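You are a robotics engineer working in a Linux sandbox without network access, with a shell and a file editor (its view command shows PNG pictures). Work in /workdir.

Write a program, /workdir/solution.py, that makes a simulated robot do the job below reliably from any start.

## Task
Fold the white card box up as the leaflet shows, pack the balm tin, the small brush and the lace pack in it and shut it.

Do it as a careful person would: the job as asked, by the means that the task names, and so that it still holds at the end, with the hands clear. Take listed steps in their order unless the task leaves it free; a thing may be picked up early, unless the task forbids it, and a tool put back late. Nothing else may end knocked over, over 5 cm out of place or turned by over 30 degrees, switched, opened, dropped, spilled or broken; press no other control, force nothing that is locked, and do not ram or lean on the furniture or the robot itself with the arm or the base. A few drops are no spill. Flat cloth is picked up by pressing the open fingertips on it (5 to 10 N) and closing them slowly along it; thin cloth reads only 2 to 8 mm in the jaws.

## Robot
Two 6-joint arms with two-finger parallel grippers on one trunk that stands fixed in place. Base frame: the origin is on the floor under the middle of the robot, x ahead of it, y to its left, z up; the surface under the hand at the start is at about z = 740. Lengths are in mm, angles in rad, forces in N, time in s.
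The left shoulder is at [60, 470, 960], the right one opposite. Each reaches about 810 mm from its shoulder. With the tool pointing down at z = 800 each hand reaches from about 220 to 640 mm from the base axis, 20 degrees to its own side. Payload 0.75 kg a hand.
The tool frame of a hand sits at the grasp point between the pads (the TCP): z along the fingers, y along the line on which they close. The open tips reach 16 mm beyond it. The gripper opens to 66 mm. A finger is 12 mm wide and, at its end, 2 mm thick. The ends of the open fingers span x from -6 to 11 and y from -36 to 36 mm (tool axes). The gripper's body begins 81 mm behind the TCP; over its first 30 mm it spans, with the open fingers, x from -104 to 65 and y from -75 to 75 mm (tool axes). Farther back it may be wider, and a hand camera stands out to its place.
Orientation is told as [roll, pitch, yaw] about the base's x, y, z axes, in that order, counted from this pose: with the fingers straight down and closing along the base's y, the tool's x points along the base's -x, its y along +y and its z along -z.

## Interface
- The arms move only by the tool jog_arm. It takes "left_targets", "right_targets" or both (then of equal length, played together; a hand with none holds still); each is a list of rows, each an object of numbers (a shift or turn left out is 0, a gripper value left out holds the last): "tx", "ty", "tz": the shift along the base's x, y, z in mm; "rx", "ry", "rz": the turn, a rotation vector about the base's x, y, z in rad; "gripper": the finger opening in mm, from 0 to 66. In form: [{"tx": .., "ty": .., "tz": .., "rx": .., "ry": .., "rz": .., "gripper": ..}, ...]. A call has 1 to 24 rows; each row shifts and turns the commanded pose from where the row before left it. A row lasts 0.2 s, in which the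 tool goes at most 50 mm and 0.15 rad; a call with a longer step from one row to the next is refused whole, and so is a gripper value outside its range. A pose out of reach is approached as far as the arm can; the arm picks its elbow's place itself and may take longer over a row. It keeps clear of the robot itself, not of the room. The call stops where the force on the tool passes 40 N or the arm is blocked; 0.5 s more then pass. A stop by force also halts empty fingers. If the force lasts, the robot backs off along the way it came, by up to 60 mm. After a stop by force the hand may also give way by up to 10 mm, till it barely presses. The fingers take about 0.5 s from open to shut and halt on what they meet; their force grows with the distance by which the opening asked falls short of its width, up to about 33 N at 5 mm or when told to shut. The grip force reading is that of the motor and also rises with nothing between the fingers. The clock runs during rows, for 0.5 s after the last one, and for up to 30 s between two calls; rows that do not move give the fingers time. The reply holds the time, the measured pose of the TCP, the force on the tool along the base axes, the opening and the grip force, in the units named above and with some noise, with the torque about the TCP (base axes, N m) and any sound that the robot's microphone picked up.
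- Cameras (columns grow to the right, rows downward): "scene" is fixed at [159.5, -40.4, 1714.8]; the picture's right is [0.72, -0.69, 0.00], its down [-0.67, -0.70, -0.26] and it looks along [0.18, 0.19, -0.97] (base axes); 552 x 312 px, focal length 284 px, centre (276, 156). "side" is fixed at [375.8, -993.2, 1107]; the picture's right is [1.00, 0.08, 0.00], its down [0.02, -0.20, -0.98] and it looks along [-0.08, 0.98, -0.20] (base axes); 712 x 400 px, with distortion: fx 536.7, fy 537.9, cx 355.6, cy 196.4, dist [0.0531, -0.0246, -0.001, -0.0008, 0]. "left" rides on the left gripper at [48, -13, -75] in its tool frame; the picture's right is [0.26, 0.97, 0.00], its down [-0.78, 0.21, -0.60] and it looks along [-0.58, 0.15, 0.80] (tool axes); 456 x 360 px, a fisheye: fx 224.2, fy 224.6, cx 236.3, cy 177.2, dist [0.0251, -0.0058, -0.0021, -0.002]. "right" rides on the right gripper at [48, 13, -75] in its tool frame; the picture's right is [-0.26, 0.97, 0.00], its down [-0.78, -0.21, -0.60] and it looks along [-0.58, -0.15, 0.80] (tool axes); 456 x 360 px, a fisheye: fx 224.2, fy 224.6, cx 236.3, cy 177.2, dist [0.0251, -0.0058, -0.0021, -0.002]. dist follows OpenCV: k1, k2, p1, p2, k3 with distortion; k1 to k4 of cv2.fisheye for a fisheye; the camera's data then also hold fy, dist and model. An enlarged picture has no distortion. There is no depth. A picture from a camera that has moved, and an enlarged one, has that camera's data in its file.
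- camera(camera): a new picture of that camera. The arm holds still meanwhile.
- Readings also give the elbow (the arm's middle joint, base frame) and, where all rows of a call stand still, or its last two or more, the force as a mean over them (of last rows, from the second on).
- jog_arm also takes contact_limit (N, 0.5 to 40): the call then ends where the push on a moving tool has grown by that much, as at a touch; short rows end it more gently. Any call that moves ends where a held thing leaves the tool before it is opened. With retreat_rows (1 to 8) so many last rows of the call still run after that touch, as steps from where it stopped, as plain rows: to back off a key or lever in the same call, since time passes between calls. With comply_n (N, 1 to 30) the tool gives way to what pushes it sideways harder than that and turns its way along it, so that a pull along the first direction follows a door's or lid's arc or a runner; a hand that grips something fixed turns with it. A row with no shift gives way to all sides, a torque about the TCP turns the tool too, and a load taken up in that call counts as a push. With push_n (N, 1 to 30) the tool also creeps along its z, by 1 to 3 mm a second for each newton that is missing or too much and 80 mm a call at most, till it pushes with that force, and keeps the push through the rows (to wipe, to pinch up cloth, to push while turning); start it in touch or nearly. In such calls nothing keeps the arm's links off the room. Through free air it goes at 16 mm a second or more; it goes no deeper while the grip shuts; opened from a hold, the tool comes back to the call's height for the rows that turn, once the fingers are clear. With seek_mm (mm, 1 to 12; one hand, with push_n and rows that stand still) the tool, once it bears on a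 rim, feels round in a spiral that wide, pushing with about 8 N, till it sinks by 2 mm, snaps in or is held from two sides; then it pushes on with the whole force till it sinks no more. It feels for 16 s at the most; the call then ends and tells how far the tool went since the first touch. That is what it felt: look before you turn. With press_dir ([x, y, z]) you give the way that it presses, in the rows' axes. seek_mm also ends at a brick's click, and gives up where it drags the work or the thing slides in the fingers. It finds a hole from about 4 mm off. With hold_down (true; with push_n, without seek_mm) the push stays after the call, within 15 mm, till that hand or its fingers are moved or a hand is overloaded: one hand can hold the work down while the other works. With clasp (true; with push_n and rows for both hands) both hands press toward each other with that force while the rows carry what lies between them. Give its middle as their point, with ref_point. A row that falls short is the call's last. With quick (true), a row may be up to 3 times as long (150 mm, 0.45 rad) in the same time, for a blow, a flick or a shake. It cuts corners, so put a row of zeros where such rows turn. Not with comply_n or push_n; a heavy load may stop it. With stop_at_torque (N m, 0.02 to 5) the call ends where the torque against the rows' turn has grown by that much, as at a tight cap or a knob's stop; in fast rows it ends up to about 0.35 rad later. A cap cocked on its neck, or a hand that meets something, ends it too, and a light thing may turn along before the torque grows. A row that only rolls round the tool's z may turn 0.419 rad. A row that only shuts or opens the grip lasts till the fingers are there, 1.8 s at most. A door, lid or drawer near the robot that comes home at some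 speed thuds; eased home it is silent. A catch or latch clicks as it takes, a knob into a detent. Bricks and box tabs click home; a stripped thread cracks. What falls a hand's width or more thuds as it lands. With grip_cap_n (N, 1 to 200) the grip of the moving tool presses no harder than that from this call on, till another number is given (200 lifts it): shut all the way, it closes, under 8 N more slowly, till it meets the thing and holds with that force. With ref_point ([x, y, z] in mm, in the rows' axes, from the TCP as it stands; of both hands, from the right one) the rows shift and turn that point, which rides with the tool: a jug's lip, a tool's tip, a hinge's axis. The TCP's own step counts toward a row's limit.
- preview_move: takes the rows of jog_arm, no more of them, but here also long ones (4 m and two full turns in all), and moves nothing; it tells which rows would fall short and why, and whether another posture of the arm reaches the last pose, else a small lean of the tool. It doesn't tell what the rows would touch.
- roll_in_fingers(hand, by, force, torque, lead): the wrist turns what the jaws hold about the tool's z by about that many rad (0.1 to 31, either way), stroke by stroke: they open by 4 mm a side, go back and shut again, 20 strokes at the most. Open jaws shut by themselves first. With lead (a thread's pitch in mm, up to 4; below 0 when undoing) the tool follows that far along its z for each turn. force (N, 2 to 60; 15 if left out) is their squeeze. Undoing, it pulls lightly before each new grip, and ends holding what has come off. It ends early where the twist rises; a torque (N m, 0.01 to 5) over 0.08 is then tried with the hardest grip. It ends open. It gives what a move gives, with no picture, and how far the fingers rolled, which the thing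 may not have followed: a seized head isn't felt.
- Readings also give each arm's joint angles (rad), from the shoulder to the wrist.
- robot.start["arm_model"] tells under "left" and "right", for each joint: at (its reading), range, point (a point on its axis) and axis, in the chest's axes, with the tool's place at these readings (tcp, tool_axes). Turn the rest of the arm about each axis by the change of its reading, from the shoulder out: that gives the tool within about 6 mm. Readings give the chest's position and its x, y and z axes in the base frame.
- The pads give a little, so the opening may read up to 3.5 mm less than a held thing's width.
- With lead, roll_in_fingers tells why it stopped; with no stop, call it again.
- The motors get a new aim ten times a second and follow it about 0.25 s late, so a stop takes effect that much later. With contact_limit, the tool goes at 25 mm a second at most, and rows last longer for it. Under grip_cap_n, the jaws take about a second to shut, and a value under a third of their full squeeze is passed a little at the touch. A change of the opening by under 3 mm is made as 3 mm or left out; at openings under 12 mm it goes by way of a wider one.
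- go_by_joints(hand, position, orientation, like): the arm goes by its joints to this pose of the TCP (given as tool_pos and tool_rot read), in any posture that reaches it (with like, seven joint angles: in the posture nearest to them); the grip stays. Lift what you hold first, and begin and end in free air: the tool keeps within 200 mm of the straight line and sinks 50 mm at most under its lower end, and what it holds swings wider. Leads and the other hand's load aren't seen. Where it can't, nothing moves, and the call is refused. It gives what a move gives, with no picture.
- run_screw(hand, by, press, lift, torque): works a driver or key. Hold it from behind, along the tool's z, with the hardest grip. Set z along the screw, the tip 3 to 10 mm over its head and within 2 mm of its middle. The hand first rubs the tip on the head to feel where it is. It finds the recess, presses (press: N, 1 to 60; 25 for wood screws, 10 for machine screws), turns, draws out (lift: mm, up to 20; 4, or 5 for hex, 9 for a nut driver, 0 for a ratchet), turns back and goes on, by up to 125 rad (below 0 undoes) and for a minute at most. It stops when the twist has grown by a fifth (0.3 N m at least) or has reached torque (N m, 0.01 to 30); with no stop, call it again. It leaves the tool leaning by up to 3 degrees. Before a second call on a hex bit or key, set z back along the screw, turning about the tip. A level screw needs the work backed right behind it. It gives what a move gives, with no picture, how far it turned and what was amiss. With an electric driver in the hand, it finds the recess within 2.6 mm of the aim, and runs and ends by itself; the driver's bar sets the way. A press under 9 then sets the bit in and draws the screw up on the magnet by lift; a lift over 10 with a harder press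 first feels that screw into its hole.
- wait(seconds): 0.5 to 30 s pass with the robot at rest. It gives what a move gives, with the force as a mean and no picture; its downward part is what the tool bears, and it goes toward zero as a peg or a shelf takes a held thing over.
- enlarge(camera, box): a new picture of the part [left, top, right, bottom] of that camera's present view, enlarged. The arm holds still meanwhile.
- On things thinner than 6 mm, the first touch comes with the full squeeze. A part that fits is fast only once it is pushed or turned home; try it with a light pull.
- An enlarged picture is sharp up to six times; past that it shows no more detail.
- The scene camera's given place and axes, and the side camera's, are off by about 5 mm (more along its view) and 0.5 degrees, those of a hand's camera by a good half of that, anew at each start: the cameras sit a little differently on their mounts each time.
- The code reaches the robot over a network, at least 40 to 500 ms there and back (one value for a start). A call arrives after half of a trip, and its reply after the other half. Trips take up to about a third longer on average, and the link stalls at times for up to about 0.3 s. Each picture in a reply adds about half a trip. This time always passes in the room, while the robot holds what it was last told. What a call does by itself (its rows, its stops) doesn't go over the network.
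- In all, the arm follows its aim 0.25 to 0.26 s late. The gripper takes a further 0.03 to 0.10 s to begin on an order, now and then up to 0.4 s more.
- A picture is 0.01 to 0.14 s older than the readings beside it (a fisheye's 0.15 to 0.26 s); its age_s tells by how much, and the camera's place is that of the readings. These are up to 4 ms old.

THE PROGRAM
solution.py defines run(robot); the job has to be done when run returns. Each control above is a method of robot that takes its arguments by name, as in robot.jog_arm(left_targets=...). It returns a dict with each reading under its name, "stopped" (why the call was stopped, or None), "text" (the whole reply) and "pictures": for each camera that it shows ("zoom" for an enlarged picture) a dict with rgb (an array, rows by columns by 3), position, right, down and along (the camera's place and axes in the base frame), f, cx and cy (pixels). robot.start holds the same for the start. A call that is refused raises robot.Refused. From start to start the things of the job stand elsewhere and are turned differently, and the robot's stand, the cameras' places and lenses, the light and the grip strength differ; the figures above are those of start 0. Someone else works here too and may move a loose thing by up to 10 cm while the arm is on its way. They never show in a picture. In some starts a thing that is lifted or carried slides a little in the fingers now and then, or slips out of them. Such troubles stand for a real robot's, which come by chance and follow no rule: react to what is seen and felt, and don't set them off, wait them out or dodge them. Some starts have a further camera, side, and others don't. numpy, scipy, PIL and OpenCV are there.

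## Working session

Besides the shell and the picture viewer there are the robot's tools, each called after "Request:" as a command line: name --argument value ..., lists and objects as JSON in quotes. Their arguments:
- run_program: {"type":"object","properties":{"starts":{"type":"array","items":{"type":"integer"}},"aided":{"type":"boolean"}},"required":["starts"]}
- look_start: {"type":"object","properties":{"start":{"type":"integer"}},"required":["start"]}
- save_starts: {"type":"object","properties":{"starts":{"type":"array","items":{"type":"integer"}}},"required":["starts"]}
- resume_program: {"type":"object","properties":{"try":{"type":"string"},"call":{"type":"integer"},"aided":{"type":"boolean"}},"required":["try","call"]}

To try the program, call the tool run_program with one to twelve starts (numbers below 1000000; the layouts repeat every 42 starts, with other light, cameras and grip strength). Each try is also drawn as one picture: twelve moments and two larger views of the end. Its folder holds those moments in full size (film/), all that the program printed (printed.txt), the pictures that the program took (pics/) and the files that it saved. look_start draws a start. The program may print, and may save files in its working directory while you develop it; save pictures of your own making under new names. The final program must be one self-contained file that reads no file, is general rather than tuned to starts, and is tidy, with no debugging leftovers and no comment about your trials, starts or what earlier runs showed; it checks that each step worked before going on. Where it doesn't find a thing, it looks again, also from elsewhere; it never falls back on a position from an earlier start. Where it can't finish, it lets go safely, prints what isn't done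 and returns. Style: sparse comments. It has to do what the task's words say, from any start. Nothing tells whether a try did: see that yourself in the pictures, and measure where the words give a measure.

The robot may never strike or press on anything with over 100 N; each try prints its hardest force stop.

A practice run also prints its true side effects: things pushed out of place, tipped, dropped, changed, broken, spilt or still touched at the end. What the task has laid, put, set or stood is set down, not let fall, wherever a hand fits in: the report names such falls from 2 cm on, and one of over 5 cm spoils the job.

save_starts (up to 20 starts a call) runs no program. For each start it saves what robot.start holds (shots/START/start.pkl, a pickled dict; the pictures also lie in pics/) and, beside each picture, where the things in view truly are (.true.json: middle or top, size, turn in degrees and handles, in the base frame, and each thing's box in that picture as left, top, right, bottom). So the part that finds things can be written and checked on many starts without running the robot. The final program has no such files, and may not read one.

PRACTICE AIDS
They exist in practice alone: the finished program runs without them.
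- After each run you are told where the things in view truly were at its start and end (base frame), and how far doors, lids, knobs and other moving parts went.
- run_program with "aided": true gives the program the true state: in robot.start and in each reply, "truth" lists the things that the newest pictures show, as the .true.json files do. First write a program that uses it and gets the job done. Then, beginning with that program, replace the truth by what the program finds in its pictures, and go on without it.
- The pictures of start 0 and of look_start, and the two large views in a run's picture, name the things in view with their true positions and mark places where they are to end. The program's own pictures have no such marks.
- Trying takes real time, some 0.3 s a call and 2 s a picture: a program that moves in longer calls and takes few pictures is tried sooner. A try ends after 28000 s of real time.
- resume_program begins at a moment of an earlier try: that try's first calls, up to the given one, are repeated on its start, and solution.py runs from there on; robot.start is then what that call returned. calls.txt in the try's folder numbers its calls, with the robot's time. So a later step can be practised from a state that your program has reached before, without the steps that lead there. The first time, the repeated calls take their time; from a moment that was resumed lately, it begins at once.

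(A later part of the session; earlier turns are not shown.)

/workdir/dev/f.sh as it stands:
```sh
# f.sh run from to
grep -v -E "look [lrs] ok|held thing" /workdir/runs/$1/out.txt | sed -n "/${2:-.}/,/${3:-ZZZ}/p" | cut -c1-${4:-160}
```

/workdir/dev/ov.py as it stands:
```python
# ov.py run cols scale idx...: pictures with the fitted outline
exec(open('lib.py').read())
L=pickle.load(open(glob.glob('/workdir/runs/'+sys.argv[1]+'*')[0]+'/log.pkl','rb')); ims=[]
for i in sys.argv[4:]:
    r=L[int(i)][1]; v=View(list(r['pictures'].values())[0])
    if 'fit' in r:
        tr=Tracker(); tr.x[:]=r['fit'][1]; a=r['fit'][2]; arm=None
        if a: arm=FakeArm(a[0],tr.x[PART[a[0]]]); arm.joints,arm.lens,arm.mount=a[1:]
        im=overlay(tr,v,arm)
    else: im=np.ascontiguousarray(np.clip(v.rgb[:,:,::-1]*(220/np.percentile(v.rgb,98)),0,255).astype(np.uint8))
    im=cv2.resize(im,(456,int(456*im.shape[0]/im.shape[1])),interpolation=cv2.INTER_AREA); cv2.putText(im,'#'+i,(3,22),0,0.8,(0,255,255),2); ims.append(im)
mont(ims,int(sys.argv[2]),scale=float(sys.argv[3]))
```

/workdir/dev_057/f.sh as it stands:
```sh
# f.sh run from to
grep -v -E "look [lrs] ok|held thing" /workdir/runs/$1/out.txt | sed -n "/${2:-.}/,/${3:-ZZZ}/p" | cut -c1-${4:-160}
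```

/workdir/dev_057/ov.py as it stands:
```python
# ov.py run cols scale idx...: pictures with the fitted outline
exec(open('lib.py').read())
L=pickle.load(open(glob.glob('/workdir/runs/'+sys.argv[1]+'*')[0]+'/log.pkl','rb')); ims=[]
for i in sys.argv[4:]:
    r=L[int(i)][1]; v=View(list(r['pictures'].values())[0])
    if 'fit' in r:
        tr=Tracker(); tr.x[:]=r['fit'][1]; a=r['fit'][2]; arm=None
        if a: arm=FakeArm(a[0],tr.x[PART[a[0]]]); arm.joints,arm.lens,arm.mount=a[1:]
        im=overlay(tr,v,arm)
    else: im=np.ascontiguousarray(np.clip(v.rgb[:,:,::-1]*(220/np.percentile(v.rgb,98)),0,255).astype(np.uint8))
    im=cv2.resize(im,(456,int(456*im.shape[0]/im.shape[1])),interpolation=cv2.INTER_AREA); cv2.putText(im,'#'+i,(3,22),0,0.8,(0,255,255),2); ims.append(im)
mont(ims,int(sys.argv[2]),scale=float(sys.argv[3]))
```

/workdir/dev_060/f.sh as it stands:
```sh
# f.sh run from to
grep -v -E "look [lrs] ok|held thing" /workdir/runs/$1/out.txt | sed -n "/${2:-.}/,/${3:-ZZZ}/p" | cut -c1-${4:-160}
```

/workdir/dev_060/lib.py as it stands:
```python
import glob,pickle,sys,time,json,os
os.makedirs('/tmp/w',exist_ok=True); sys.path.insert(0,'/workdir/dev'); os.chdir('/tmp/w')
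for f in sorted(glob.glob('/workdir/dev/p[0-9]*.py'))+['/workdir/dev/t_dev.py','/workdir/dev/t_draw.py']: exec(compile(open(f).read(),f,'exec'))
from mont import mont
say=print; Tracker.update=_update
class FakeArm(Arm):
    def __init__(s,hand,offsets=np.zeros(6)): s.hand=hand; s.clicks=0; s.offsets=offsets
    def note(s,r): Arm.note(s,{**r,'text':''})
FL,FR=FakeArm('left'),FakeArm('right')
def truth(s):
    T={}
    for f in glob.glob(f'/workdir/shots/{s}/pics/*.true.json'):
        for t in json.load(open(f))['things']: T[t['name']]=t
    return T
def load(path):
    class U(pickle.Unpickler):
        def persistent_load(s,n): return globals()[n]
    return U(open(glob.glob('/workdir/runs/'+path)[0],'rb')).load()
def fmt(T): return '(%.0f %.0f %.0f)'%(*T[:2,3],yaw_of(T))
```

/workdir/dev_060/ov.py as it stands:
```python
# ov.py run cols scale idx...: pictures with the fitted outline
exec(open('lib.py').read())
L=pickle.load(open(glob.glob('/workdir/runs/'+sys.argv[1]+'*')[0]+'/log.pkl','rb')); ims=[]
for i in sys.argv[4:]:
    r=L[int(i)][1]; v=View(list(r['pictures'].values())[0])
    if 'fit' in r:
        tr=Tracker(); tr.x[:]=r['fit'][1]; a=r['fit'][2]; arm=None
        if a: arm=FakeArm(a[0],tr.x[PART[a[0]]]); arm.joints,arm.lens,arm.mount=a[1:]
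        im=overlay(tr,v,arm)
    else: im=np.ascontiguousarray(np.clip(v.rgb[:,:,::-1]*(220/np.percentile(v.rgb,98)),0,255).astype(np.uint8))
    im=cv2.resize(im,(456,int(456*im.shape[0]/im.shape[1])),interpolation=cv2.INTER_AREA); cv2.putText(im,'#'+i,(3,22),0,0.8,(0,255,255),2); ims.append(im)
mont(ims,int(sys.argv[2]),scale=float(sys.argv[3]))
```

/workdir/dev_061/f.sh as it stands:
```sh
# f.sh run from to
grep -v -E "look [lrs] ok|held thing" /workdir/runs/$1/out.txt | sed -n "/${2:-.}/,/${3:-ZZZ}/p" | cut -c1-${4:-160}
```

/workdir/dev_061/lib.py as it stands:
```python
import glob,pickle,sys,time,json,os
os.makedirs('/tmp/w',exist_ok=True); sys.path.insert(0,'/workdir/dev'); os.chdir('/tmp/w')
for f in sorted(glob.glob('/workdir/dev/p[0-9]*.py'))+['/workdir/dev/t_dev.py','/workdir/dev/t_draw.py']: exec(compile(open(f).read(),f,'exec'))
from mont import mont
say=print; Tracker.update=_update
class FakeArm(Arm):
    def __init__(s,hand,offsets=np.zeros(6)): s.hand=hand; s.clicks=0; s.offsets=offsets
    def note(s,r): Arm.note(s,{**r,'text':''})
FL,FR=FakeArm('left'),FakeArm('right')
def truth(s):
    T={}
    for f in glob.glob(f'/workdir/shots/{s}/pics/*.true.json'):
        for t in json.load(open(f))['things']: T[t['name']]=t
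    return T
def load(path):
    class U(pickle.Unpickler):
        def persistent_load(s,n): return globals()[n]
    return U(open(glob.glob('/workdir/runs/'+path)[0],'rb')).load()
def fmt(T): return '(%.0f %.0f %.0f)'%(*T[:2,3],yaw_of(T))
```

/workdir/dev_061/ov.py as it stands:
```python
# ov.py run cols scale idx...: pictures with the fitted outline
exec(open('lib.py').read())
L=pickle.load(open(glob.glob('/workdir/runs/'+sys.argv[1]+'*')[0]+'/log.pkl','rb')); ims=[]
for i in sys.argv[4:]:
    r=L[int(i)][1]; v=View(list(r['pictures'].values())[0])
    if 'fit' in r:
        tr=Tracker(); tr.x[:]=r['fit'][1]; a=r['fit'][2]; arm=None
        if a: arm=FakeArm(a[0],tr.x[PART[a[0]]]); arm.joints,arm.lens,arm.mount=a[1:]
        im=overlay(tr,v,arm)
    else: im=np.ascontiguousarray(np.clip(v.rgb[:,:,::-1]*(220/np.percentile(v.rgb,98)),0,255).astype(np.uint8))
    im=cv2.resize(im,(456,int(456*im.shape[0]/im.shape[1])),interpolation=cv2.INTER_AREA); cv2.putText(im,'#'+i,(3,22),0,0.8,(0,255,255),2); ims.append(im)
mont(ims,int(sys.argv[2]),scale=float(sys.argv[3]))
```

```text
truly, at the end (base frame, mm): white card box middle [373.0, -33.0, 741.0], turned -8.0 degrees; balm tin middle [426.0, -22.0, 753.0], turned -48.0 degrees; white card box inside top [373.0, -31.0, 743.0], turned -8.0 degrees; small brush middle [337.0, -49.0, 753.0], turned -6.0 degrees; lace pack middle [347.0, -5.0, 752.0], turned -8.0 degrees; brown cream jar middle [420.0, -255.0, 760.0], turned -90.0 degrees
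truly, parts that move: white card box left side turns from 90 (shut) to 0 (open) degrees: 0 at the start, 0 to 143 on the way, 89.2 at the end; white card box left back ear turns from 90 (shut) to 0 (open) degrees: 0 at the start, -18.6 to 164.9 on the way, 89.4 at the end; white card box left front ear turns from 90 (shut) to 0 (open) degrees: -0 at the start, -18.6 to 166.4 on the way, 89.6 at the end; white card box left lid wing turns from 90 (shut) to 0 (open) degrees: 0 at the start, 0 to 172 on the way, 97.3 at the end; white card box back wall turns from 90 (shut) to 0 (open) degrees: -0 at the start, -1.1 to 90.5 on the way, 87.2 at the end; white card box front wall turns from 90 (shut) to 0 (open) degrees: -0 at the start, -0.4 to 90.8 on the way, 89.4 at the end; white card box inner wall turns from 90 (shut) to 0 (open) degrees: -0 at the start, -2.3 to 125.4 on the way, 91 at the end; white card box lid turns from 90 (shut) to 0 (open) degrees: -0 at the start, -0.2 to 90.1 on the way, 89.9 at the end
The box is folded, packed and shut.

start 76: the program ran to its end; ended at 2323 s after 1796 calls; force stops 3, the hardest at 40 N; side effects: none; picture: runs/062_start76/film.png
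truly, at the start (base frame, mm): white card box middle [335.0, 203.0, 741.0], turned -20.0 degrees; balm tin middle [423.0, -105.0, 750.0], turned 50.0 degrees; white card box inside top [336.0, 205.0, 743.0], turned -20.0 degrees; small brush middle [305.0, -75.0, 750.0], turned 48.0 degrees; lace pack middle [527.0, 34.0, 749.0], turned 37.0 degrees; white card box back wall middle [368.0, 294.0, 741.0], turned to -0.0 degrees (shut 90.0, open 0.0); white card box right back ear middle [477.0, 254.0, 741.0], turned to 0.0 degrees (shut 90.0, open 0.0); white card box right side middle [444.0, 164.0, 741.0], turned to 0.0 degrees (shut 90.0, open 0.0); white card box lid middle [398.0, 380.0, 741.0], turned to -0.0 degrees (shut 90.0, open 0.0); white card box left back ear middle [258.0, 333.0, 741.0], turned to 0.0 degrees (shut 90.0, open 0.0); white card box left side middle [226.0, 243.0, 741.0], turned to 0.0 degrees (shut 90.0, open 0.0); white card box front wall middle [303.0, 113.0, 741.0], turned to -0.0 degrees (shut 90.0, open 0.0); white card box inner wall middle [284.0, 61.0, 741.0], turned to -0.0 degrees (shut 90.0, open 0.0); white card box right lid wing middle [499.0, 347.0, 741.0], turned to 0.0 degrees (shut 90.0, open 0.0); white card box wall top middle [293.0, 87.0, 741.0], turned to -0.0 degrees (shut 90.0, open 0.0); white card box right front ear middle [411.0, 73.0, 741.0], turned to -0.0 degrees (shut 90.0, open 0.0)
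truly, at the end (base frame, mm): white card box middle [371.0, -14.0, 741.0], turned -2.0 degrees; balm tin middle [423.0, 1.0, 753.0], turned 98.0 degrees; white card box inside top [371.0, -12.0, 743.0], turned -2.0 degrees; small brush middle [347.0, -36.0, 753.0], turned -1.0 degrees; lace pack middle [343.0, 14.0, 752.0], turned 0.0 degrees; brown cream jar middle [320.0, -355.0, 760.0], turned -90.0 degrees; white cream jar middle [395.0, -355.0, 760.0], turned -90.0 degrees; blue cream dauber middle [320.0, -285.0, 769.0], turned -90.0 degrees; black cream dauber middle [395.0, -285.0, 769.0], turned -90.0 degrees; black cream jar middle [470.0, -355.0, 760.0], turned -90.0 degrees
truly, parts that move: white card box back wall turns from 90 (shut) to 0 (open) degrees: -0 at the start, -1.2 to 90.5 on the way, 87.4 at the end; white card box right back ear turns from 90 (shut) to 0 (open) degrees: 0 at the start, -3.8 to 165.9 on the way, 89.4 at the end; white card box right side turns from 90 (shut) to 0 (open) degrees: 0 at the start, -0.1 to 135.9 on the way, 89.4 at the end; white card box lid turns from 90 (shut) to 0 (open) degrees: -0 at the start, -0.7 to 92.8 on the way, 92.8 at the end; white card box left back ear turns from 90 (shut) to 0 (open) degrees: 0 at the start, -15.7 to 171.2 on the way, 89.4 at the end; white card box left side turns from 90 (shut) to 0 (open) degrees: 0 at the start, 0 to 141.9 on the way, 89.4 at the end; white card box front wall turns from 90 (shut) to 0 (open) degrees: -0 at the start, -0.3 to 90.9 on the way, 89.5 at the end; white card box inner wall turns from 90 (shut) to 0 (open) degrees: -0 at the start, -1.6 to 124.1 on the way, 100.1 at the end
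The box is folded, packed and shut.

start 78: the program ran to its end; ended at 254 s after 171 calls; force stops 0; side effects: none; picture: runs/062_start78/film.png
truly, at the start (base frame, mm): white card box middle [480.0, 229.0, 741.0], turned 8.0 degrees; balm tin middle [312.0, 34.0, 750.0], turned -117.0 degrees; white card box inside top [480.0, 231.0, 743.0], turned 8.0 degrees; small brush middle [377.0, -82.0, 750.0], turned 112.0 degrees; lace pack middle [483.0, -42.0, 749.0], turned -90.0 degrees; white card box left side middle [365.0, 213.0, 741.0], turned to 0.0 degrees (shut 90.0, open 0.0); white card box left front ear middle [379.0, 116.0, 741.0], turned to -0.0 degrees (shut 90.0, open 0.0); white card box left back ear middle [352.0, 307.0, 741.0], turned to 0.0 degrees (shut 90.0, open 0.0); blue cream dauber middle [370.0, -235.0, 769.0], turned -90.0 degrees; white card box front wall middle [494.0, 134.0, 741.0], turned to -0.0 degrees (shut 90.0, open 0.0); white card box wall top middle [498.0, 106.0, 741.0], turned to -0.0 degrees (shut 90.0, open 0.0); black cream dauber middle [445.0, -235.0, 769.0], turned -90.0 degrees; white card box back wall middle [466.0, 325.0, 741.0], turned to -0.0 degrees (shut 90.0, open 0.0); white card box inner wall middle [502.0, 79.0, 741.0], turned to 0.0 degrees (shut 90.0, open 0.0); white card box left lid wing middle [349.0, 403.0, 741.0], turned to 0.0 degrees (shut 90.0, open 0.0); brown cream jar middle [370.0, -305.0, 760.0], turned -90.0 degrees
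truly, at the end (base frame, mm): white card box middle [480.0, 229.0, 741.0], turned 8.0 degrees; balm tin middle [303.0, -200.0, 750.0], turned 70.0 degrees; white card box inside top [480.0, 231.0, 743.0], turned 8.0 degrees; small brush middle [514.0, -152.0, 750.0], turned 89.0 degrees; lace pack middle [483.0, -42.0, 749.0], turned -90.0 degrees; white card box left lid wing middle [349.0, 403.0, 741.0], turned to 0.0 degrees (shut 90.0, open 0.0); brown cream jar middle [370.0, -305.0, 760.0], turned -90.0 degrees; white card box lid flap middle [441.0, 500.0, 741.0], turned to 0.0 degrees (shut 90.0, open 0.0); white card box left back ear middle [352.0, 307.0, 741.0], turned to 0.0 degrees (shut 90.0, open 0.0); white card box lid middle [453.0, 415.0, 741.0], turned to 0.0 degrees (shut 90.0, open 0.0); white cream jar middle [445.0, -305.0, 760.0], turned -90.0 degrees; blue cream dauber middle [370.0, -235.0, 769.0], turned -90.0 degrees; white card box back wall middle [466.0, 325.0, 741.0], turned to -0.0 degrees (shut 90.0, open 0.0)
truly, parts that move: white card box left side turns from 90 (shut) to 0 (open) degrees: 0 at the start, 0 to 0 on the way, 0 at the end; white card box left front ear turns from 90 (shut) to 0 (open) degrees: -0 at the start, -0 to -0 on the way, -0 at the end; white card box left back ear turns from 90 (shut) to 0 (open) degrees: 0 at the start, 0 to 0 on the way, 0 at the end; white card box front wall turns from 90 (shut) to 0 (open) degrees: -0 at the start, -0 to -0 on the way, -0 at the end; white card box wall top turns from 90 (shut) to 0 (open) degrees: -0 at the start, -0 to -0 on the way, -0 at the end; white card box back wall turns from 90 (shut) to 0 (open) degrees: -0 at the start, -0 to -0 on the way, -0 at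 the end; white card box inner wall turns from 90 (shut) to 0 (open) degrees: 0 at the start, 0 to 0 on the way, 0 at the end; white card box left lid wing turns from 90 (shut) to 0 (open) degrees: 0 at the start, 0 to 0 on the way, 0 at the end
Stopped: the lace pack can't be found. Not done: fold up the side walls; turn the ears in; lock the front wall; raise the lid; pack the tin, the brush and the laces; shut the box.

start 79: the program ran to its end; ended at 3006 s after 1914 calls; force stops 6, the hardest at 40 N; side effects: none; picture: runs/062_start79/film.png
truly, at the start (base frame, mm): white card box middle [425.0, 215.0, 741.0], turned 5.0 degrees; balm tin middle [532.0, -47.0, 750.0], turned -161.0 degrees; white card box inside top [425.0, 217.0, 743.0], turned 5.0 degrees; small brush middle [494.0, -184.0, 750.0], turned -36.0 degrees; lace pack middle [381.0, -41.0, 749.0], turned -1.0 degrees; white card box back wall middle [416.0, 311.0, 741.0], turned to -0.0 degrees (shut 90.0, open 0.0); white card box left back ear middle [300.0, 300.0, 741.0], turned to 0.0 degrees (shut 90.0, open 0.0); white card box left side middle [309.0, 204.0, 741.0], turned to 0.0 degrees (shut 90.0, open 0.0); white card box lid middle [407.0, 402.0, 741.0], turned to -0.0 degrees (shut 90.0, open 0.0); white card box left lid wing middle [302.0, 395.0, 741.0], turned to 0.0 degrees (shut 90.0, open 0.0); white card box right back ear middle [531.0, 321.0, 741.0], turned to 0.0 degrees (shut 90.0, open 0.0); white card box front wall middle [434.0, 119.0, 741.0], turned to -0.0 degrees (shut 90.0, open 0.0); white card box right side middle [540.0, 226.0, 741.0], turned to 0.0 degrees (shut 90.0, open 0.0); white card box inner wall middle [439.0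, 64.0, 741.0], turned to -0.0 degrees (shut 90.0, open 0.0); white card box left front ear middle [318.0, 107.0, 741.0], turned to -0.0 degrees (shut 90.0, open 0.0); blue cream dauber middle [420.0, -285.0, 769.0], turned -90.0 degrees
truly, at the end (base frame, mm): white card box middle [369.0, 3.0, 741.0], turned -9.0 degrees; balm tin middle [424.0, 12.0, 753.0], turned -177.0 degrees; white card box inside top [369.0, 4.0, 743.0], turned -9.0 degrees; small brush middle [345.0, -18.0, 753.0], turned -4.0 degrees; lace pack middle [343.0, 33.0, 752.0], turned -8.0 degrees; brown cream jar middle [420.0, -355.0, 760.0], turned -90.0 degrees; blue cream dauber middle [420.0, -285.0, 769.0], turned -90.0 degrees; white cream jar middle [495.0, -355.0, 760.0], turned -90.0 degrees
truly, parts that move: white card box back wall turns from 90 (shut) to 0 (open) degrees: -0 at the start, -1 to 90.5 on the way, 87.4 at the end; white card box left back ear turns from 90 (shut) to 0 (open) degrees: 0 at the start, -16.9 to 167.5 on the way, 89.4 at the end; white card box left side turns from 90 (shut) to 0 (open) degrees: 0 at the start, -0.1 to 142.5 on the way, 89.4 at the end; white card box lid turns from 90 (shut) to 0 (open) degrees: -0 at the start, -0.2 to 92.2 on the way, 92.2 at the end; white card box left lid wing turns from 90 (shut) to 0 (open) degrees: 0 at the start, 0 to 172 on the way, 95.9 at the end; white card box right back ear turns from 90 (shut) to 0 (open) degrees: 0 at the start, -6.2 to 166.6 on the way, 89.4 at the end; white card box front wall turns from 90 (shut) to 0 (open) degrees: -0 at the start, -0.2 to 93.2 on the way, 89.4 at the end; white card box right side turns from 90 (shut) to 0 (open) degrees: 0 at the start, 0 to 137.4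 on the way, 89.4 at the end
The box is folded, packed and shut.

start 80: the program ran to its end; ended at 2634 s after 1949 calls; force stops 5, the hardest at 40 N; side effects: none; picture: runs/062_start80/film.png
truly, at the start (base frame, mm): white card box middle [436.0, 226.0, 741.0], turned 2.0 degrees; balm tin middle [368.0, -154.0, 750.0], turned -10.0 degrees; white card box inside top [436.0, 228.0, 743.0], turned 2.0 degrees; small brush middle [303.0, -9.0, 750.0], turned 53.0 degrees; lace pack middle [463.0, -92.0, 749.0], turned -168.0 degrees; white card box left side middle [320.0, 222.0, 741.0], turned to 0.0 degrees (shut 90.0, open 0.0); white card box left front ear middle [323.0, 125.0, 741.0], turned to -0.0 degrees (shut 90.0, open 0.0); white card box left back ear middle [317.0, 318.0, 741.0], turned to 0.0 degrees (shut 90.0, open 0.0); white card box front wall middle [439.0, 130.0, 741.0], turned to -0.0 degrees (shut 90.0, open 0.0); white card box back wall middle [433.0, 322.0, 741.0], turned to -0.0 degrees (shut 90.0, open 0.0); white card box wall top middle [440.0, 102.0, 741.0], turned to -0.0 degrees (shut 90.0, open 0.0); white card box inner wall middle [441.0, 74.0, 741.0], turned to -0.0 degrees (shut 90.0, open 0.0); black cream dauber middle [345.0, -285.0, 769.0], turned -90.0 degrees; white card box right side middle [552.0, 229.0, 741.0], turned to 0.0 degrees (shut 90.0, open 0.0); white cream dauber middle [420.0, -285.0, 769.0], turned -90.0 degrees; blue cream dauber middle [270.0, -285.0, 769.0], turned -90.0 degrees
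truly, at the end (base frame, mm): white card box middle [372.0, -24.0, 741.0], turned -12.0 degrees; balm tin middle [426.0, -18.0, 753.0], turned 117.0 degrees; white card box inside top [373.0, -23.0, 743.0], turned -12.0 degrees; small brush middle [345.0, -45.0, 753.0], turned -11.0 degrees; lace pack middle [352.0, 6.0, 752.0], turned 168.0 degrees; brown cream jar middle [270.0, -355.0, 760.0], turned -90.0 degrees; white cream jar middle [345.0, -355.0, 760.0], turned -90.0 degrees; black cream jar middle [420.0, -355.0, 760.0], turned -90.0 degrees; blue cream dauber middle [270.0, -285.0, 769.0], turned -90.0 degrees; black cream dauber middle [345.0, -285.0, 769.0], turned -90.0 degrees; white cream dauber middle [420.0, -285.0, 769.0], turned -90.0 degrees; blue cream jar middle [495.0, -355.0, 760.0], turned -90.0 degrees
truly, parts that move: white card box left side turns from 90 (shut) to 0 (open) degrees: 0 at the start, 0 to 142 on the way, 89.6 at the end; white card box left front ear turns from 90 (shut) to 0 (open) degrees: -0 at the start, -16.1 to 168.5 on the way, 89.6 at the end; white card box left back ear turns from 90 (shut) to 0 (open) degrees: 0 at the start, -16.1 to 167 on the way, 89.7 at the end; white card box front wall turns from 90 (shut) to 0 (open) degrees: -0 at the start, -0.3 to 91.7 on the way, 89.6 at the end; white card box back wall turns from 90 (shut) to 0 (open) degrees: -0 at the start, -1 to 90.6 on the way, 87.6 at the end; white card box wall top turns from 90 (shut) to 0 (open) degrees: -0 at the start, -2.5 to 80.4 on the way, 76.1 at the end; white card box inner wall turns from 90 (shut) to 0 (open) degrees: -0 at the start, -1.5 to 125.3 on the way, 102.8 at the end; white card box right side turns from 90 (shut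) to 0 (open) degrees: 0 at the start, 0 to 138.8 on the way, 89.6 at the end
The box is folded, packed and shut.

start 56: the program ran to its end; ended at 2304 s after 1951 calls; force stops 1, the hardest at 40 N; side effects: none; picture: runs/062_start56/film.png
truly, at the start (base frame, mm): white card box middle [318.0, 256.0, 741.0], turned 9.0 degrees; balm tin middle [324.0, 25.0, 750.0], turned -163.0 degrees; white card box inside top [317.0, 258.0, 743.0], turned 9.0 degrees; small brush middle [521.0, -21.0, 750.0], turned 144.0 degrees; lace pack middle [411.0, -73.0, 749.0], turned -93.0 degrees; white card box right back ear middle [418.0, 369.0, 741.0], turned to 0.0 degrees (shut 90.0, open 0.0); white card box right side middle [432.0, 274.0, 741.0], turned to 0.0 degrees (shut 90.0, open 0.0); white card box back wall middle [303.0, 352.0, 741.0], turned to -0.0 degrees (shut 90.0, open 0.0); white card box right lid wing middle [393.0, 460.0, 741.0], turned to 0.0 degrees (shut 90.0, open 0.0); white card box lid middle [289.0, 442.0, 741.0], turned to -0.0 degrees (shut 90.0, open 0.0); white card box inner wall middle [340.0, 107.0, 741.0], turned to -0.0 degrees (shut 90.0, open 0.0); white card box right front ear middle [447.0, 178.0, 741.0], turned to -0.0 degrees (shut 90.0, open 0.0); white card box wall top middle [336.0, 134.0, 741.0], turned to -0.0 degrees (shut 90.0, open 0.0); box leaflet middle [681.0, 313.0, 873.0], turned -85.0 degrees; black cream dauber middle [345.0, -235.0, 769.0], turned -90.0 degrees; white card box front wall middle [332.0, 161.0, 741.0], turned to -0.0 degrees (shut 90.0, open 0.0)
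truly, at the end (base frame, mm): white card box middle [352.0, -20.0, 741.0], turned -4.0 degrees; balm tin middle [412.0, -11.0, 753.0], turned -121.0 degrees; white card box inside top [352.0, -18.0, 743.0], turned -4.0 degrees; small brush middle [328.0, -41.0, 753.0], turned 177.0 degrees; lace pack middle [327.0, 7.0, 752.0], turned 178.0 degrees; brown cream jar middle [270.0, -305.0, 760.0], turned -90.0 degrees; white cream jar middle [345.0, -305.0, 760.0], turned -90.0 degrees; black cream jar middle [420.0, -305.0, 760.0], turned -90.0 degrees; blue cream dauber middle [270.0, -235.0, 769.0], turned -90.0 degrees; black cream dauber middle [345.0, -235.0, 769.0], turned -90.0 degrees; white cream dauber middle [420.0, -235.0, 769.0], turned -90.0 degrees; blue cream jar middle [495.0, -305.0, 760.0], turned -90.0 degrees
truly, parts that move: white card box right back ear turns from 90 (shut) to 0 (open) degrees: 0 at the start, -6.1 to 169.4 on the way, 89.3 at the end; white card box right side turns from 90 (shut) to 0 (open) degrees: 0 at the start, 0 to 137.6 on the way, 88.5 at the end; white card box back wall turns from 90 (shut) to 0 (open) degrees: -0 at the start, -1.1 to 90.9 on the way, 86.2 at the end; white card box right lid wing turns from 90 (shut) to 0 (open) degrees: 0 at the start, -0.2 to 169.6 on the way, 95.1 at the end; white card box lid turns from 90 (shut) to 0 (open) degrees: -0 at the start, -0.9 to 80.8 on the way, 80.2 at the end; white card box inner wall turns from 90 (shut) to 0 (open) degrees: -0 at the start, -2.4 to 122.1 on the way, 103.8 at the end; white card box right front ear turns from 90 (shut) to 0 (open) degrees: -0 at the start, -6.1 to 167.7 on the way, 89.6 at the end; white card box wall top turns from 90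 (shut) to 0 (open) degrees: -0 at the start, -2.4 to 80.9 on the way, 75.1 at the end
Stopped: the lid doesn't stay shut. Not done: shut the box.

start 59: the program ran to its end; ended at 2220 s after 1938 calls; force stops 1, the hardest at 40 N; side effects: none; picture: runs/062_start59/film.png
truly, at the start (base frame, mm): white card box middle [424.0, 257.0, 741.0], turned 28.0 degrees; balm tin middle [301.0, -36.0, 750.0], turned -87.0 degrees; white card box inside top [423.0, 258.0, 743.0], turned 28.0 degrees; small brush middle [490.0, -35.0, 750.0], turned -26.0 degrees; lace pack middle [605.0, 41.0, 749.0], turned 139.0 degrees; white card box back wall middle [378.0, 342.0, 741.0], turned to -0.0 degrees (shut 90.0, open 0.0); white card box left back ear middle [276.0, 286.0, 741.0], turned to 0.0 degrees (shut 90.0, open 0.0); white card box lid middle [335.0, 422.0, 741.0], turned to 0.0 degrees (shut 90.0, open 0.0); white card box right back ear middle [480.0, 396.0, 741.0], turned to 0.0 degrees (shut 90.0, open 0.0); white card box left side middle [321.0, 202.0, 741.0], turned to 0.0 degrees (shut 90.0, open 0.0); white card box right side middle [526.0, 312.0, 741.0], turned to 0.0 degrees (shut 90.0, open 0.0); white card box left lid wing middle [240.0, 374.0, 741.0], turned to 0.0 degrees (shut 90.0, open 0.0); white card box right lid wing middle [426.0, 474.0, 741.0], turned to 0.0 degrees (shut 90.0, open 0.0); white card box front wall middle [469.0, 172.0, 741.0], turned to -0.0 degrees (shut 90.0, open 0.0); blue cream dauber middle [370.0, -235.0, 769.0], turned -90.0 degrees; white card box lid flap middle [294.0, 498.0, 741.0], turned to 0.0 degrees (shut 90.0, open 0.0)
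truly, at the end (base frame, mm): white card box middle [371.0, 15.0, 741.0], turned -17.0 degrees; balm tin middle [423.0, 15.0, 753.0], turned 94.0 degrees; white card box inside top [371.0, 17.0, 743.0], turned -17.0 degrees; small brush middle [338.0, 6.0, 753.0], turned -16.0 degrees; lace pack middle [348.0, 57.0, 752.0], turned -18.0 degrees; brown cream jar middle [370.0, -305.0, 760.0], turned -90.0 degrees; white cream jar middle [445.0, -305.0, 760.0], turned -90.0 degrees; blue cream dauber middle [370.0, -235.0, 769.0], turned -90.0 degrees
truly, parts that move: white card box back wall turns from 90 (shut) to 0 (open) degrees: -0 at the start, -1.2 to 90.5 on the way, 87.4 at the end; white card box left back ear turns from 90 (shut) to 0 (open) degrees: 0 at the start, -11.8 to 162.6 on the way, 89.4 at the end; white card box lid turns from 90 (shut) to 0 (open) degrees: 0 at the start, -0.4 to 92.6 on the way, 92.6 at the end; white card box right back ear turns from 90 (shut) to 0 (open) degrees: 0 at the start, -6.6 to 167.2 on the way, 89.4 at the end; white card box left side turns from 90 (shut) to 0 (open) degrees: 0 at the start, 0 to 140.3 on the way, 89.5 at the end; white card box right side turns from 90 (shut) to 0 (open) degrees: 0 at the start, 0 to 137.3 on the way, 89.5 at the end; white card box left lid wing turns from 90 (shut) to 0 (open) degrees: 0 at the start, 0 to 172 on the way, 93.9 at the end; white card box right lid wing turns from 90 (shut) to 0 (open) degrees: 0 at the start, 0 to 164.8 on the way, 89.1 at the end
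The box is folded, packed and shut.

start 66: the program ran to its end; ended at 2173 s after 1955 calls; force stops 2, the hardest at 40 N; side effects: none; picture: runs/062_start66/film.png
truly, at the start (base frame, mm): white card box middle [411.0, 201.0, 741.0], turned 10.0 degrees; balm tin middle [316.0, -35.0, 750.0], turned 11.0 degrees; white card box inside top [411.0, 202.0, 743.0], turned 10.0 degrees; small brush middle [537.0, -30.0, 750.0], turned -133.0 degrees; lace pack middle [462.0, -158.0, 749.0], turned 104.0 degrees; blue cream dauber middle [370.0, -285.0, 769.0], turned -90.0 degrees; white card box left side middle [297.0, 180.0, 741.0], turned to 0.0 degrees (shut 90.0, open 0.0); white card box left front ear middle [314.0, 84.0, 741.0], turned to -0.0 degrees (shut 90.0, open 0.0); white card box front wall middle [428.0, 106.0, 741.0], turned to -0.0 degrees (shut 90.0, open 0.0); black cream dauber middle [445.0, -285.0, 769.0], turned -90.0 degrees; white card box wall top middle [433.0, 78.0, 741.0], turned to -0.0 degrees (shut 90.0, open 0.0); white card box inner wall middle [438.0, 51.0, 741.0], turned to 0.0 degrees (shut 90.0, open 0.0); white card box left back ear middle [280.0, 275.0, 741.0], turned to 0.0 degrees (shut 90.0, open 0.0); brown cream jar middle [370.0, -355.0, 760.0], turned -90.0 degrees; white card box back wall middle [394.0, 295.0, 741.0], turned to -0.0 degrees (shut 90.0, open 0.0); white cream dauber middle [520.0, -285.0, 769.0], turned -90.0 degrees
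truly, at the end (base frame, mm): white card box middle [364.0, -13.0, 741.0], turned -1.0 degrees; balm tin middle [413.0, 4.0, 753.0], turned -153.0 degrees; white card box inside top [364.0, -11.0, 743.0], turned -1.0 degrees; small brush middle [344.0, -36.0, 753.0], turned -178.0 degrees; lace pack middle [332.0, 15.0, 752.0], turned 0.0 degrees; brown cream jar middle [370.0, -355.0, 760.0], turned -90.0 degrees; blue cream dauber middle [370.0, -285.0, 769.0], turned -90.0 degrees; white cream jar middle [445.0, -355.0, 760.0], turned -90.0 degrees; black cream dauber middle [445.0, -285.0, 769.0], turned -90.0 degrees
truly, parts that move: white card box left side turns from 90 (shut) to 0 (open) degrees: 0 at the start, 0 to 139.7 on the way, 89.5 at the end; white card box left front ear turns from 90 (shut) to 0 (open) degrees: -0 at the start, -9.9 to 167.9 on the way, 89.6 at the end; white card box front wall turns from 90 (shut) to 0 (open) degrees: -0 at the start, -0.4 to 93.5 on the way, 89.6 at the end; white card box wall top turns from 90 (shut) to 0 (open) degrees: -0 at the start, -2.3 to 82.3 on the way, 78.1 at the end; white card box inner wall turns from 90 (shut) to 0 (open) degrees: 0 at the start, -3.4 to 126.1 on the way, 100.9 at the end; white card box left back ear turns from 90 (shut) to 0 (open) degrees: 0 at the start, -9.9 to 168 on the way, 89.5 at the end; white card box back wall turns from 90 (shut) to 0 (open) degrees: -0 at the start, -2.2 to 90.5 on the way, 87.5 at the end; white card box lid flap turns from 90 (shut) to 0 (open) degrees: 0 at the start, 0 to 126.1 on the way, 85.6 at the end
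The box is folded, packed and shut.

start 68: the program ran to its end; ended at 2496 s after 1898 calls; force stops 6, the hardest at 40 N; side effects: none; picture: runs/062_start68/film.png
truly, at the start (base frame, mm): white card box middle [433.0, 271.0, 741.0], turned 9.0 degrees; balm tin middle [335.0, 2.0, 750.0], turned -6.0 degrees; white card box inside top [433.0, 272.0, 743.0], turned 9.0 degrees; small brush middle [524.0, 29.0, 750.0], turned -111.0 degrees; lace pack middle [412.0, -7.0, 749.0], turned 104.0 degrees; white card box back wall middle [419.0, 366.0, 741.0], turned to -0.0 degrees (shut 90.0, open 0.0); white card box right back ear middle [533.0, 383.0, 741.0], turned to 0.0 degrees (shut 90.0, open 0.0); white card box right side middle [548.0, 288.0, 741.0], turned to 0.0 degrees (shut 90.0, open 0.0); white card box lid middle [405.0, 456.0, 741.0], turned to 0.0 degrees (shut 90.0, open 0.0); white card box right lid wing middle [509.0, 475.0, 741.0], turned to 0.0 degrees (shut 90.0, open 0.0); white card box left front ear middle [333.0, 157.0, 741.0], turned to -0.0 degrees (shut 90.0, open 0.0); white card box left back ear middle [304.0, 348.0, 741.0], turned to 0.0 degrees (shut 90.0, open 0.0); blue cream dauber middle [370.0, -285.0, 769.0], turned -90.0 degrees; white card box left side middle [318.0, 253.0, 741.0], turned to 0.0 degrees (shut 90.0, open 0.0); white card box front wall middle [448.0, 175.0, 741.0], turned to -0.0 degrees (shut 90.0, open 0.0); white card box left lid wing middle [300.0, 443.0, 741.0], turned to 0.0 degrees (shut 90.0, open 0.0)
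truly, at the end (base frame, mm): white card box middle [366.0, -23.0, 741.0], turned -1.0 degrees; balm tin middle [413.0, -12.0, 753.0], turned 104.0 degrees; white card box inside top [366.0, -21.0, 743.0], turned -1.0 degrees; small brush middle [346.0, -46.0, 753.0], turned 178.0 degrees; lace pack middle [333.0, 6.0, 752.0], turned 179.0 degrees; brown cream jar middle [370.0, -355.0, 760.0], turned -90.0 degrees; blue cream dauber middle [370.0, -285.0, 769.0], turned -90.0 degrees; white cream jar middle [445.0, -355.0, 760.0], turned -90.0 degrees; black cream dauber middle [445.0, -285.0, 769.0], turned -90.0 degrees
truly, parts that move: white card box back wall turns from 90 (shut) to 0 (open) degrees: -0 at the start, -1 to 90.5 on the way, 87.4 at the end; white card box right back ear turns from 90 (shut) to 0 (open) degrees: 0 at the start, -4.3 to 166.3 on the way, 89.4 at the end; white card box right side turns from 90 (shut) to 0 (open) degrees: 0 at the start, 0 to 136.5 on the way, 89.5 at the end; white card box lid turns from 90 (shut) to 0 (open) degrees: 0 at the start, -0.3 to 93 on the way, 93 at the end; white card box right lid wing turns from 90 (shut) to 0 (open) degrees: 0 at the start, 0 to 157.4 on the way, 87.8 at the end; white card box left front ear turns from 90 (shut) to 0 (open) degrees: -0 at the start, -12.9 to 168.3 on the way, 89.6 at the end; white card box left back ear turns from 90 (shut) to 0 (open) degrees: 0 at the start, -12.8 to 166.3 on the way, 89.4 at the end; white card box left side turns from 90 (shut) to 0 (open) degrees: 0 at the start, 0 to 140.7 on the way, 89.5 at the end
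The box is folded, packed and shut.
```

```bash
cd /workdir/dev; sh f.sh 062_start78 | cut -c1-170 | head -40; echo; sh f.sh 062_start56 "MARK front" | cut -c1-220
```

```text
MARK cal 48
#49 spot lace  s 40 q0.85 (553 85 8) err 70 127
#50 spot lace  s 160 q0.33 (553 85 8) err 70 127
#51 spot lace  s 400 q0.30 (553 85 8) err 70 127
#55 spot lace  l 260 q0.31 (553 85 8) err 70 127
#61 spot lace  r 260 q0.35 (553 85 8) err 70 127
#51 #63 seen_by_hand  False |  | 480 229 741 8 0
#64 spot small s 40 q0.77 (380 -67 112) err 3 15
#81 #99 bring r True dz -1
#65 #101 carry small brush True (array([ -19., -382.,    8.]), 81, 0) |  | 480 229 741 8 0
#104 spot small s 40 q0.80 (518 -135 90) err 4 17
#117 #133 bring r True dz 0
#104 #135 carry balm tin True (array([-235., -400.,    8.]), 62, 0) |  | 480 229 741 8 0
#143 spot lace  l 50 q0.32 (553 85 8) err 70 127
#147 spot lace  s 40 q0.32 (553 85 8) err 70 127
#148 spot lace  s 160 q0.33 (553 85 8) err 70 127
#149 spot lace  s 400 q0.31 (553 85 8) err 70 127
#153 spot lace  l 260 q0.31 (553 85 8) err 70 127
#159 spot lace  r 260 q0.34 (553 85 8) err 70 127
#149 #161 seen_by_hand  False |  | 480 229 741 8 0
STUCK self.make_room(0)
    ~~~~~~~~~~~~~~^^^
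  File "solution.py", line 2127, in make_room
    Carrier(self).clear(np.vstack(swept))
    ~~~~~~~~~~~~~~~~~~~^^^^^^^^^^^^^^^^^^
  File "solution.py", line 1490, in clear
    self.carry(name, lambda: self.away(name, swept))
    ~~~~~~~~~~^^^^^^^^^^^^^^^^^^^^^^^^^^^^^^^^^^^^^^
  File "solution.py", line 2304, in g
    n=now(); r=f(s,*a,**k); after(s,a,r,n); return r
               ~^^^^^^^^^^
  File "solution.py", line 1459, in carry
    arm, T, goal = self.take(name, planner)
                   ~~~~~~~~~^^^^^^^^^^^^^^^
  File "solution.py", line 1418, in take
    raise Stuck(f"the {name} can't be found")
<run_path>.Stuck: the lace pack can't be found

END  | 480 229 741 8 0 [ -34.7 -268.8    7.5] [ -19.4 -382.     8.5] [-235.  -400.2    8.5]

MARK front 1585
#1585 #1626 draw_up   | top=79 back=27 flap=65 fearL=90 | 373 8 741 -1 0
MARK stood 1629
#1650 #1675 bring r True dz -0
#1632 #1677 carry small brush True (array([-24., -22.,  12.]), -179, 0) |  | 372 9 741 -1 0
#1699 #1720 bring r True dz 4
#1684 #1722 carry lace pack True (array([-28.,  22.,  10.]), -178, 0) |  | 373 10 741 -1 0
#1748 #1766 bring r True dz -1
#1729 #1768 carry balm tin True (array([51., 14., 12.]), -114, 0) |  | 371 7 741 -2 0
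MARK packed 1775
#1775 #1810 raise_lid  True | top=77 inner=102 back=91 lid=49 bearR=97 bearL=97 | 365 7 741 -1 0
#1810 #1830 tuck_flap  True | back=89 lid=78 flap=96 bearR=91 bearL=90 | 368 5 741 -1 0
#1830 #1834 seat   |  | 368 4 741 -1 0
#1836 #1841 angle_seen  3.8593450391867066 | back=86 lid=70 flap=66 bearR=89 | 362 -5 741 -2 0
#1841 #1876 raise_lid  True | top=75 inner=104 back=83 lid=58 | 362 -8 741 -2 0
#1876 #1896 tuck_flap  True | back=87 lid=79 flap=94 | 363 -4 741 -2 0
#1896 #1900 seat   |  | 363 -4 741 -2 0
#1902 #1911 angle_seen  76.88169416336808 |  | 357 -12 741 -3 0
#1915 #1918 seat   |  | 357 -12 741 -3 0
#1926 look l BAD 173/405 err -4 -2 -0 lid 48/80?6 flap 60/93?10
#1919 #1926 angle_seen  76.80857938344852 |  | 354 -16 741 -3 0
#1930 #1933 seat   |  | 355 -15 741 -3 0
#1934 #1941 angle_seen  76.85585582959209 |  | 352 -20 741 -4 0
STUCK Traceback (most recent call last):
  File "solution.py", line 2225, in work
    step(job)
    ~~~~^^^^^
  File "solution.py", line 2327, in g
    def g(job): step(job); mark(tag)
                ~~~~^^^^^
  File "solution.py", line 2202, in shut_lid
    Lid(self).close()
    ~~~~~~~~~~~~~~~^^
  File "solution.py", line 2087, in close
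    raise Stuck("the lid doesn't stay shut")
<run_path>.Stuck: the lid doesn't stay shut

END front=90 top=75 inner=104 back=86 lid=80 flap=93 sideR=88 fearR=90 bearR=89 wingR=95 sideL=89 fearL=90 bearL=89 wingL=94 | 352 -20 741 -4 0 [-26.8  25.2  10
```

```bash
cd /workdir/dev; python3 ov.py 062_start78 3 1.0 50 51 55 61 148 159; cp /tmp/m.png /tmp/m1.png; ls /workdir/runs/062_start56/film | head -20
```

```text
00_0s.png
01_56s.png
02_114s.png
03_231s.png
04_366s.png
05_621s.png
06_766s.png
07_1047s.png
08_1290s.png
09_1758s.png
10_2058s.png
11_2304s.png
```

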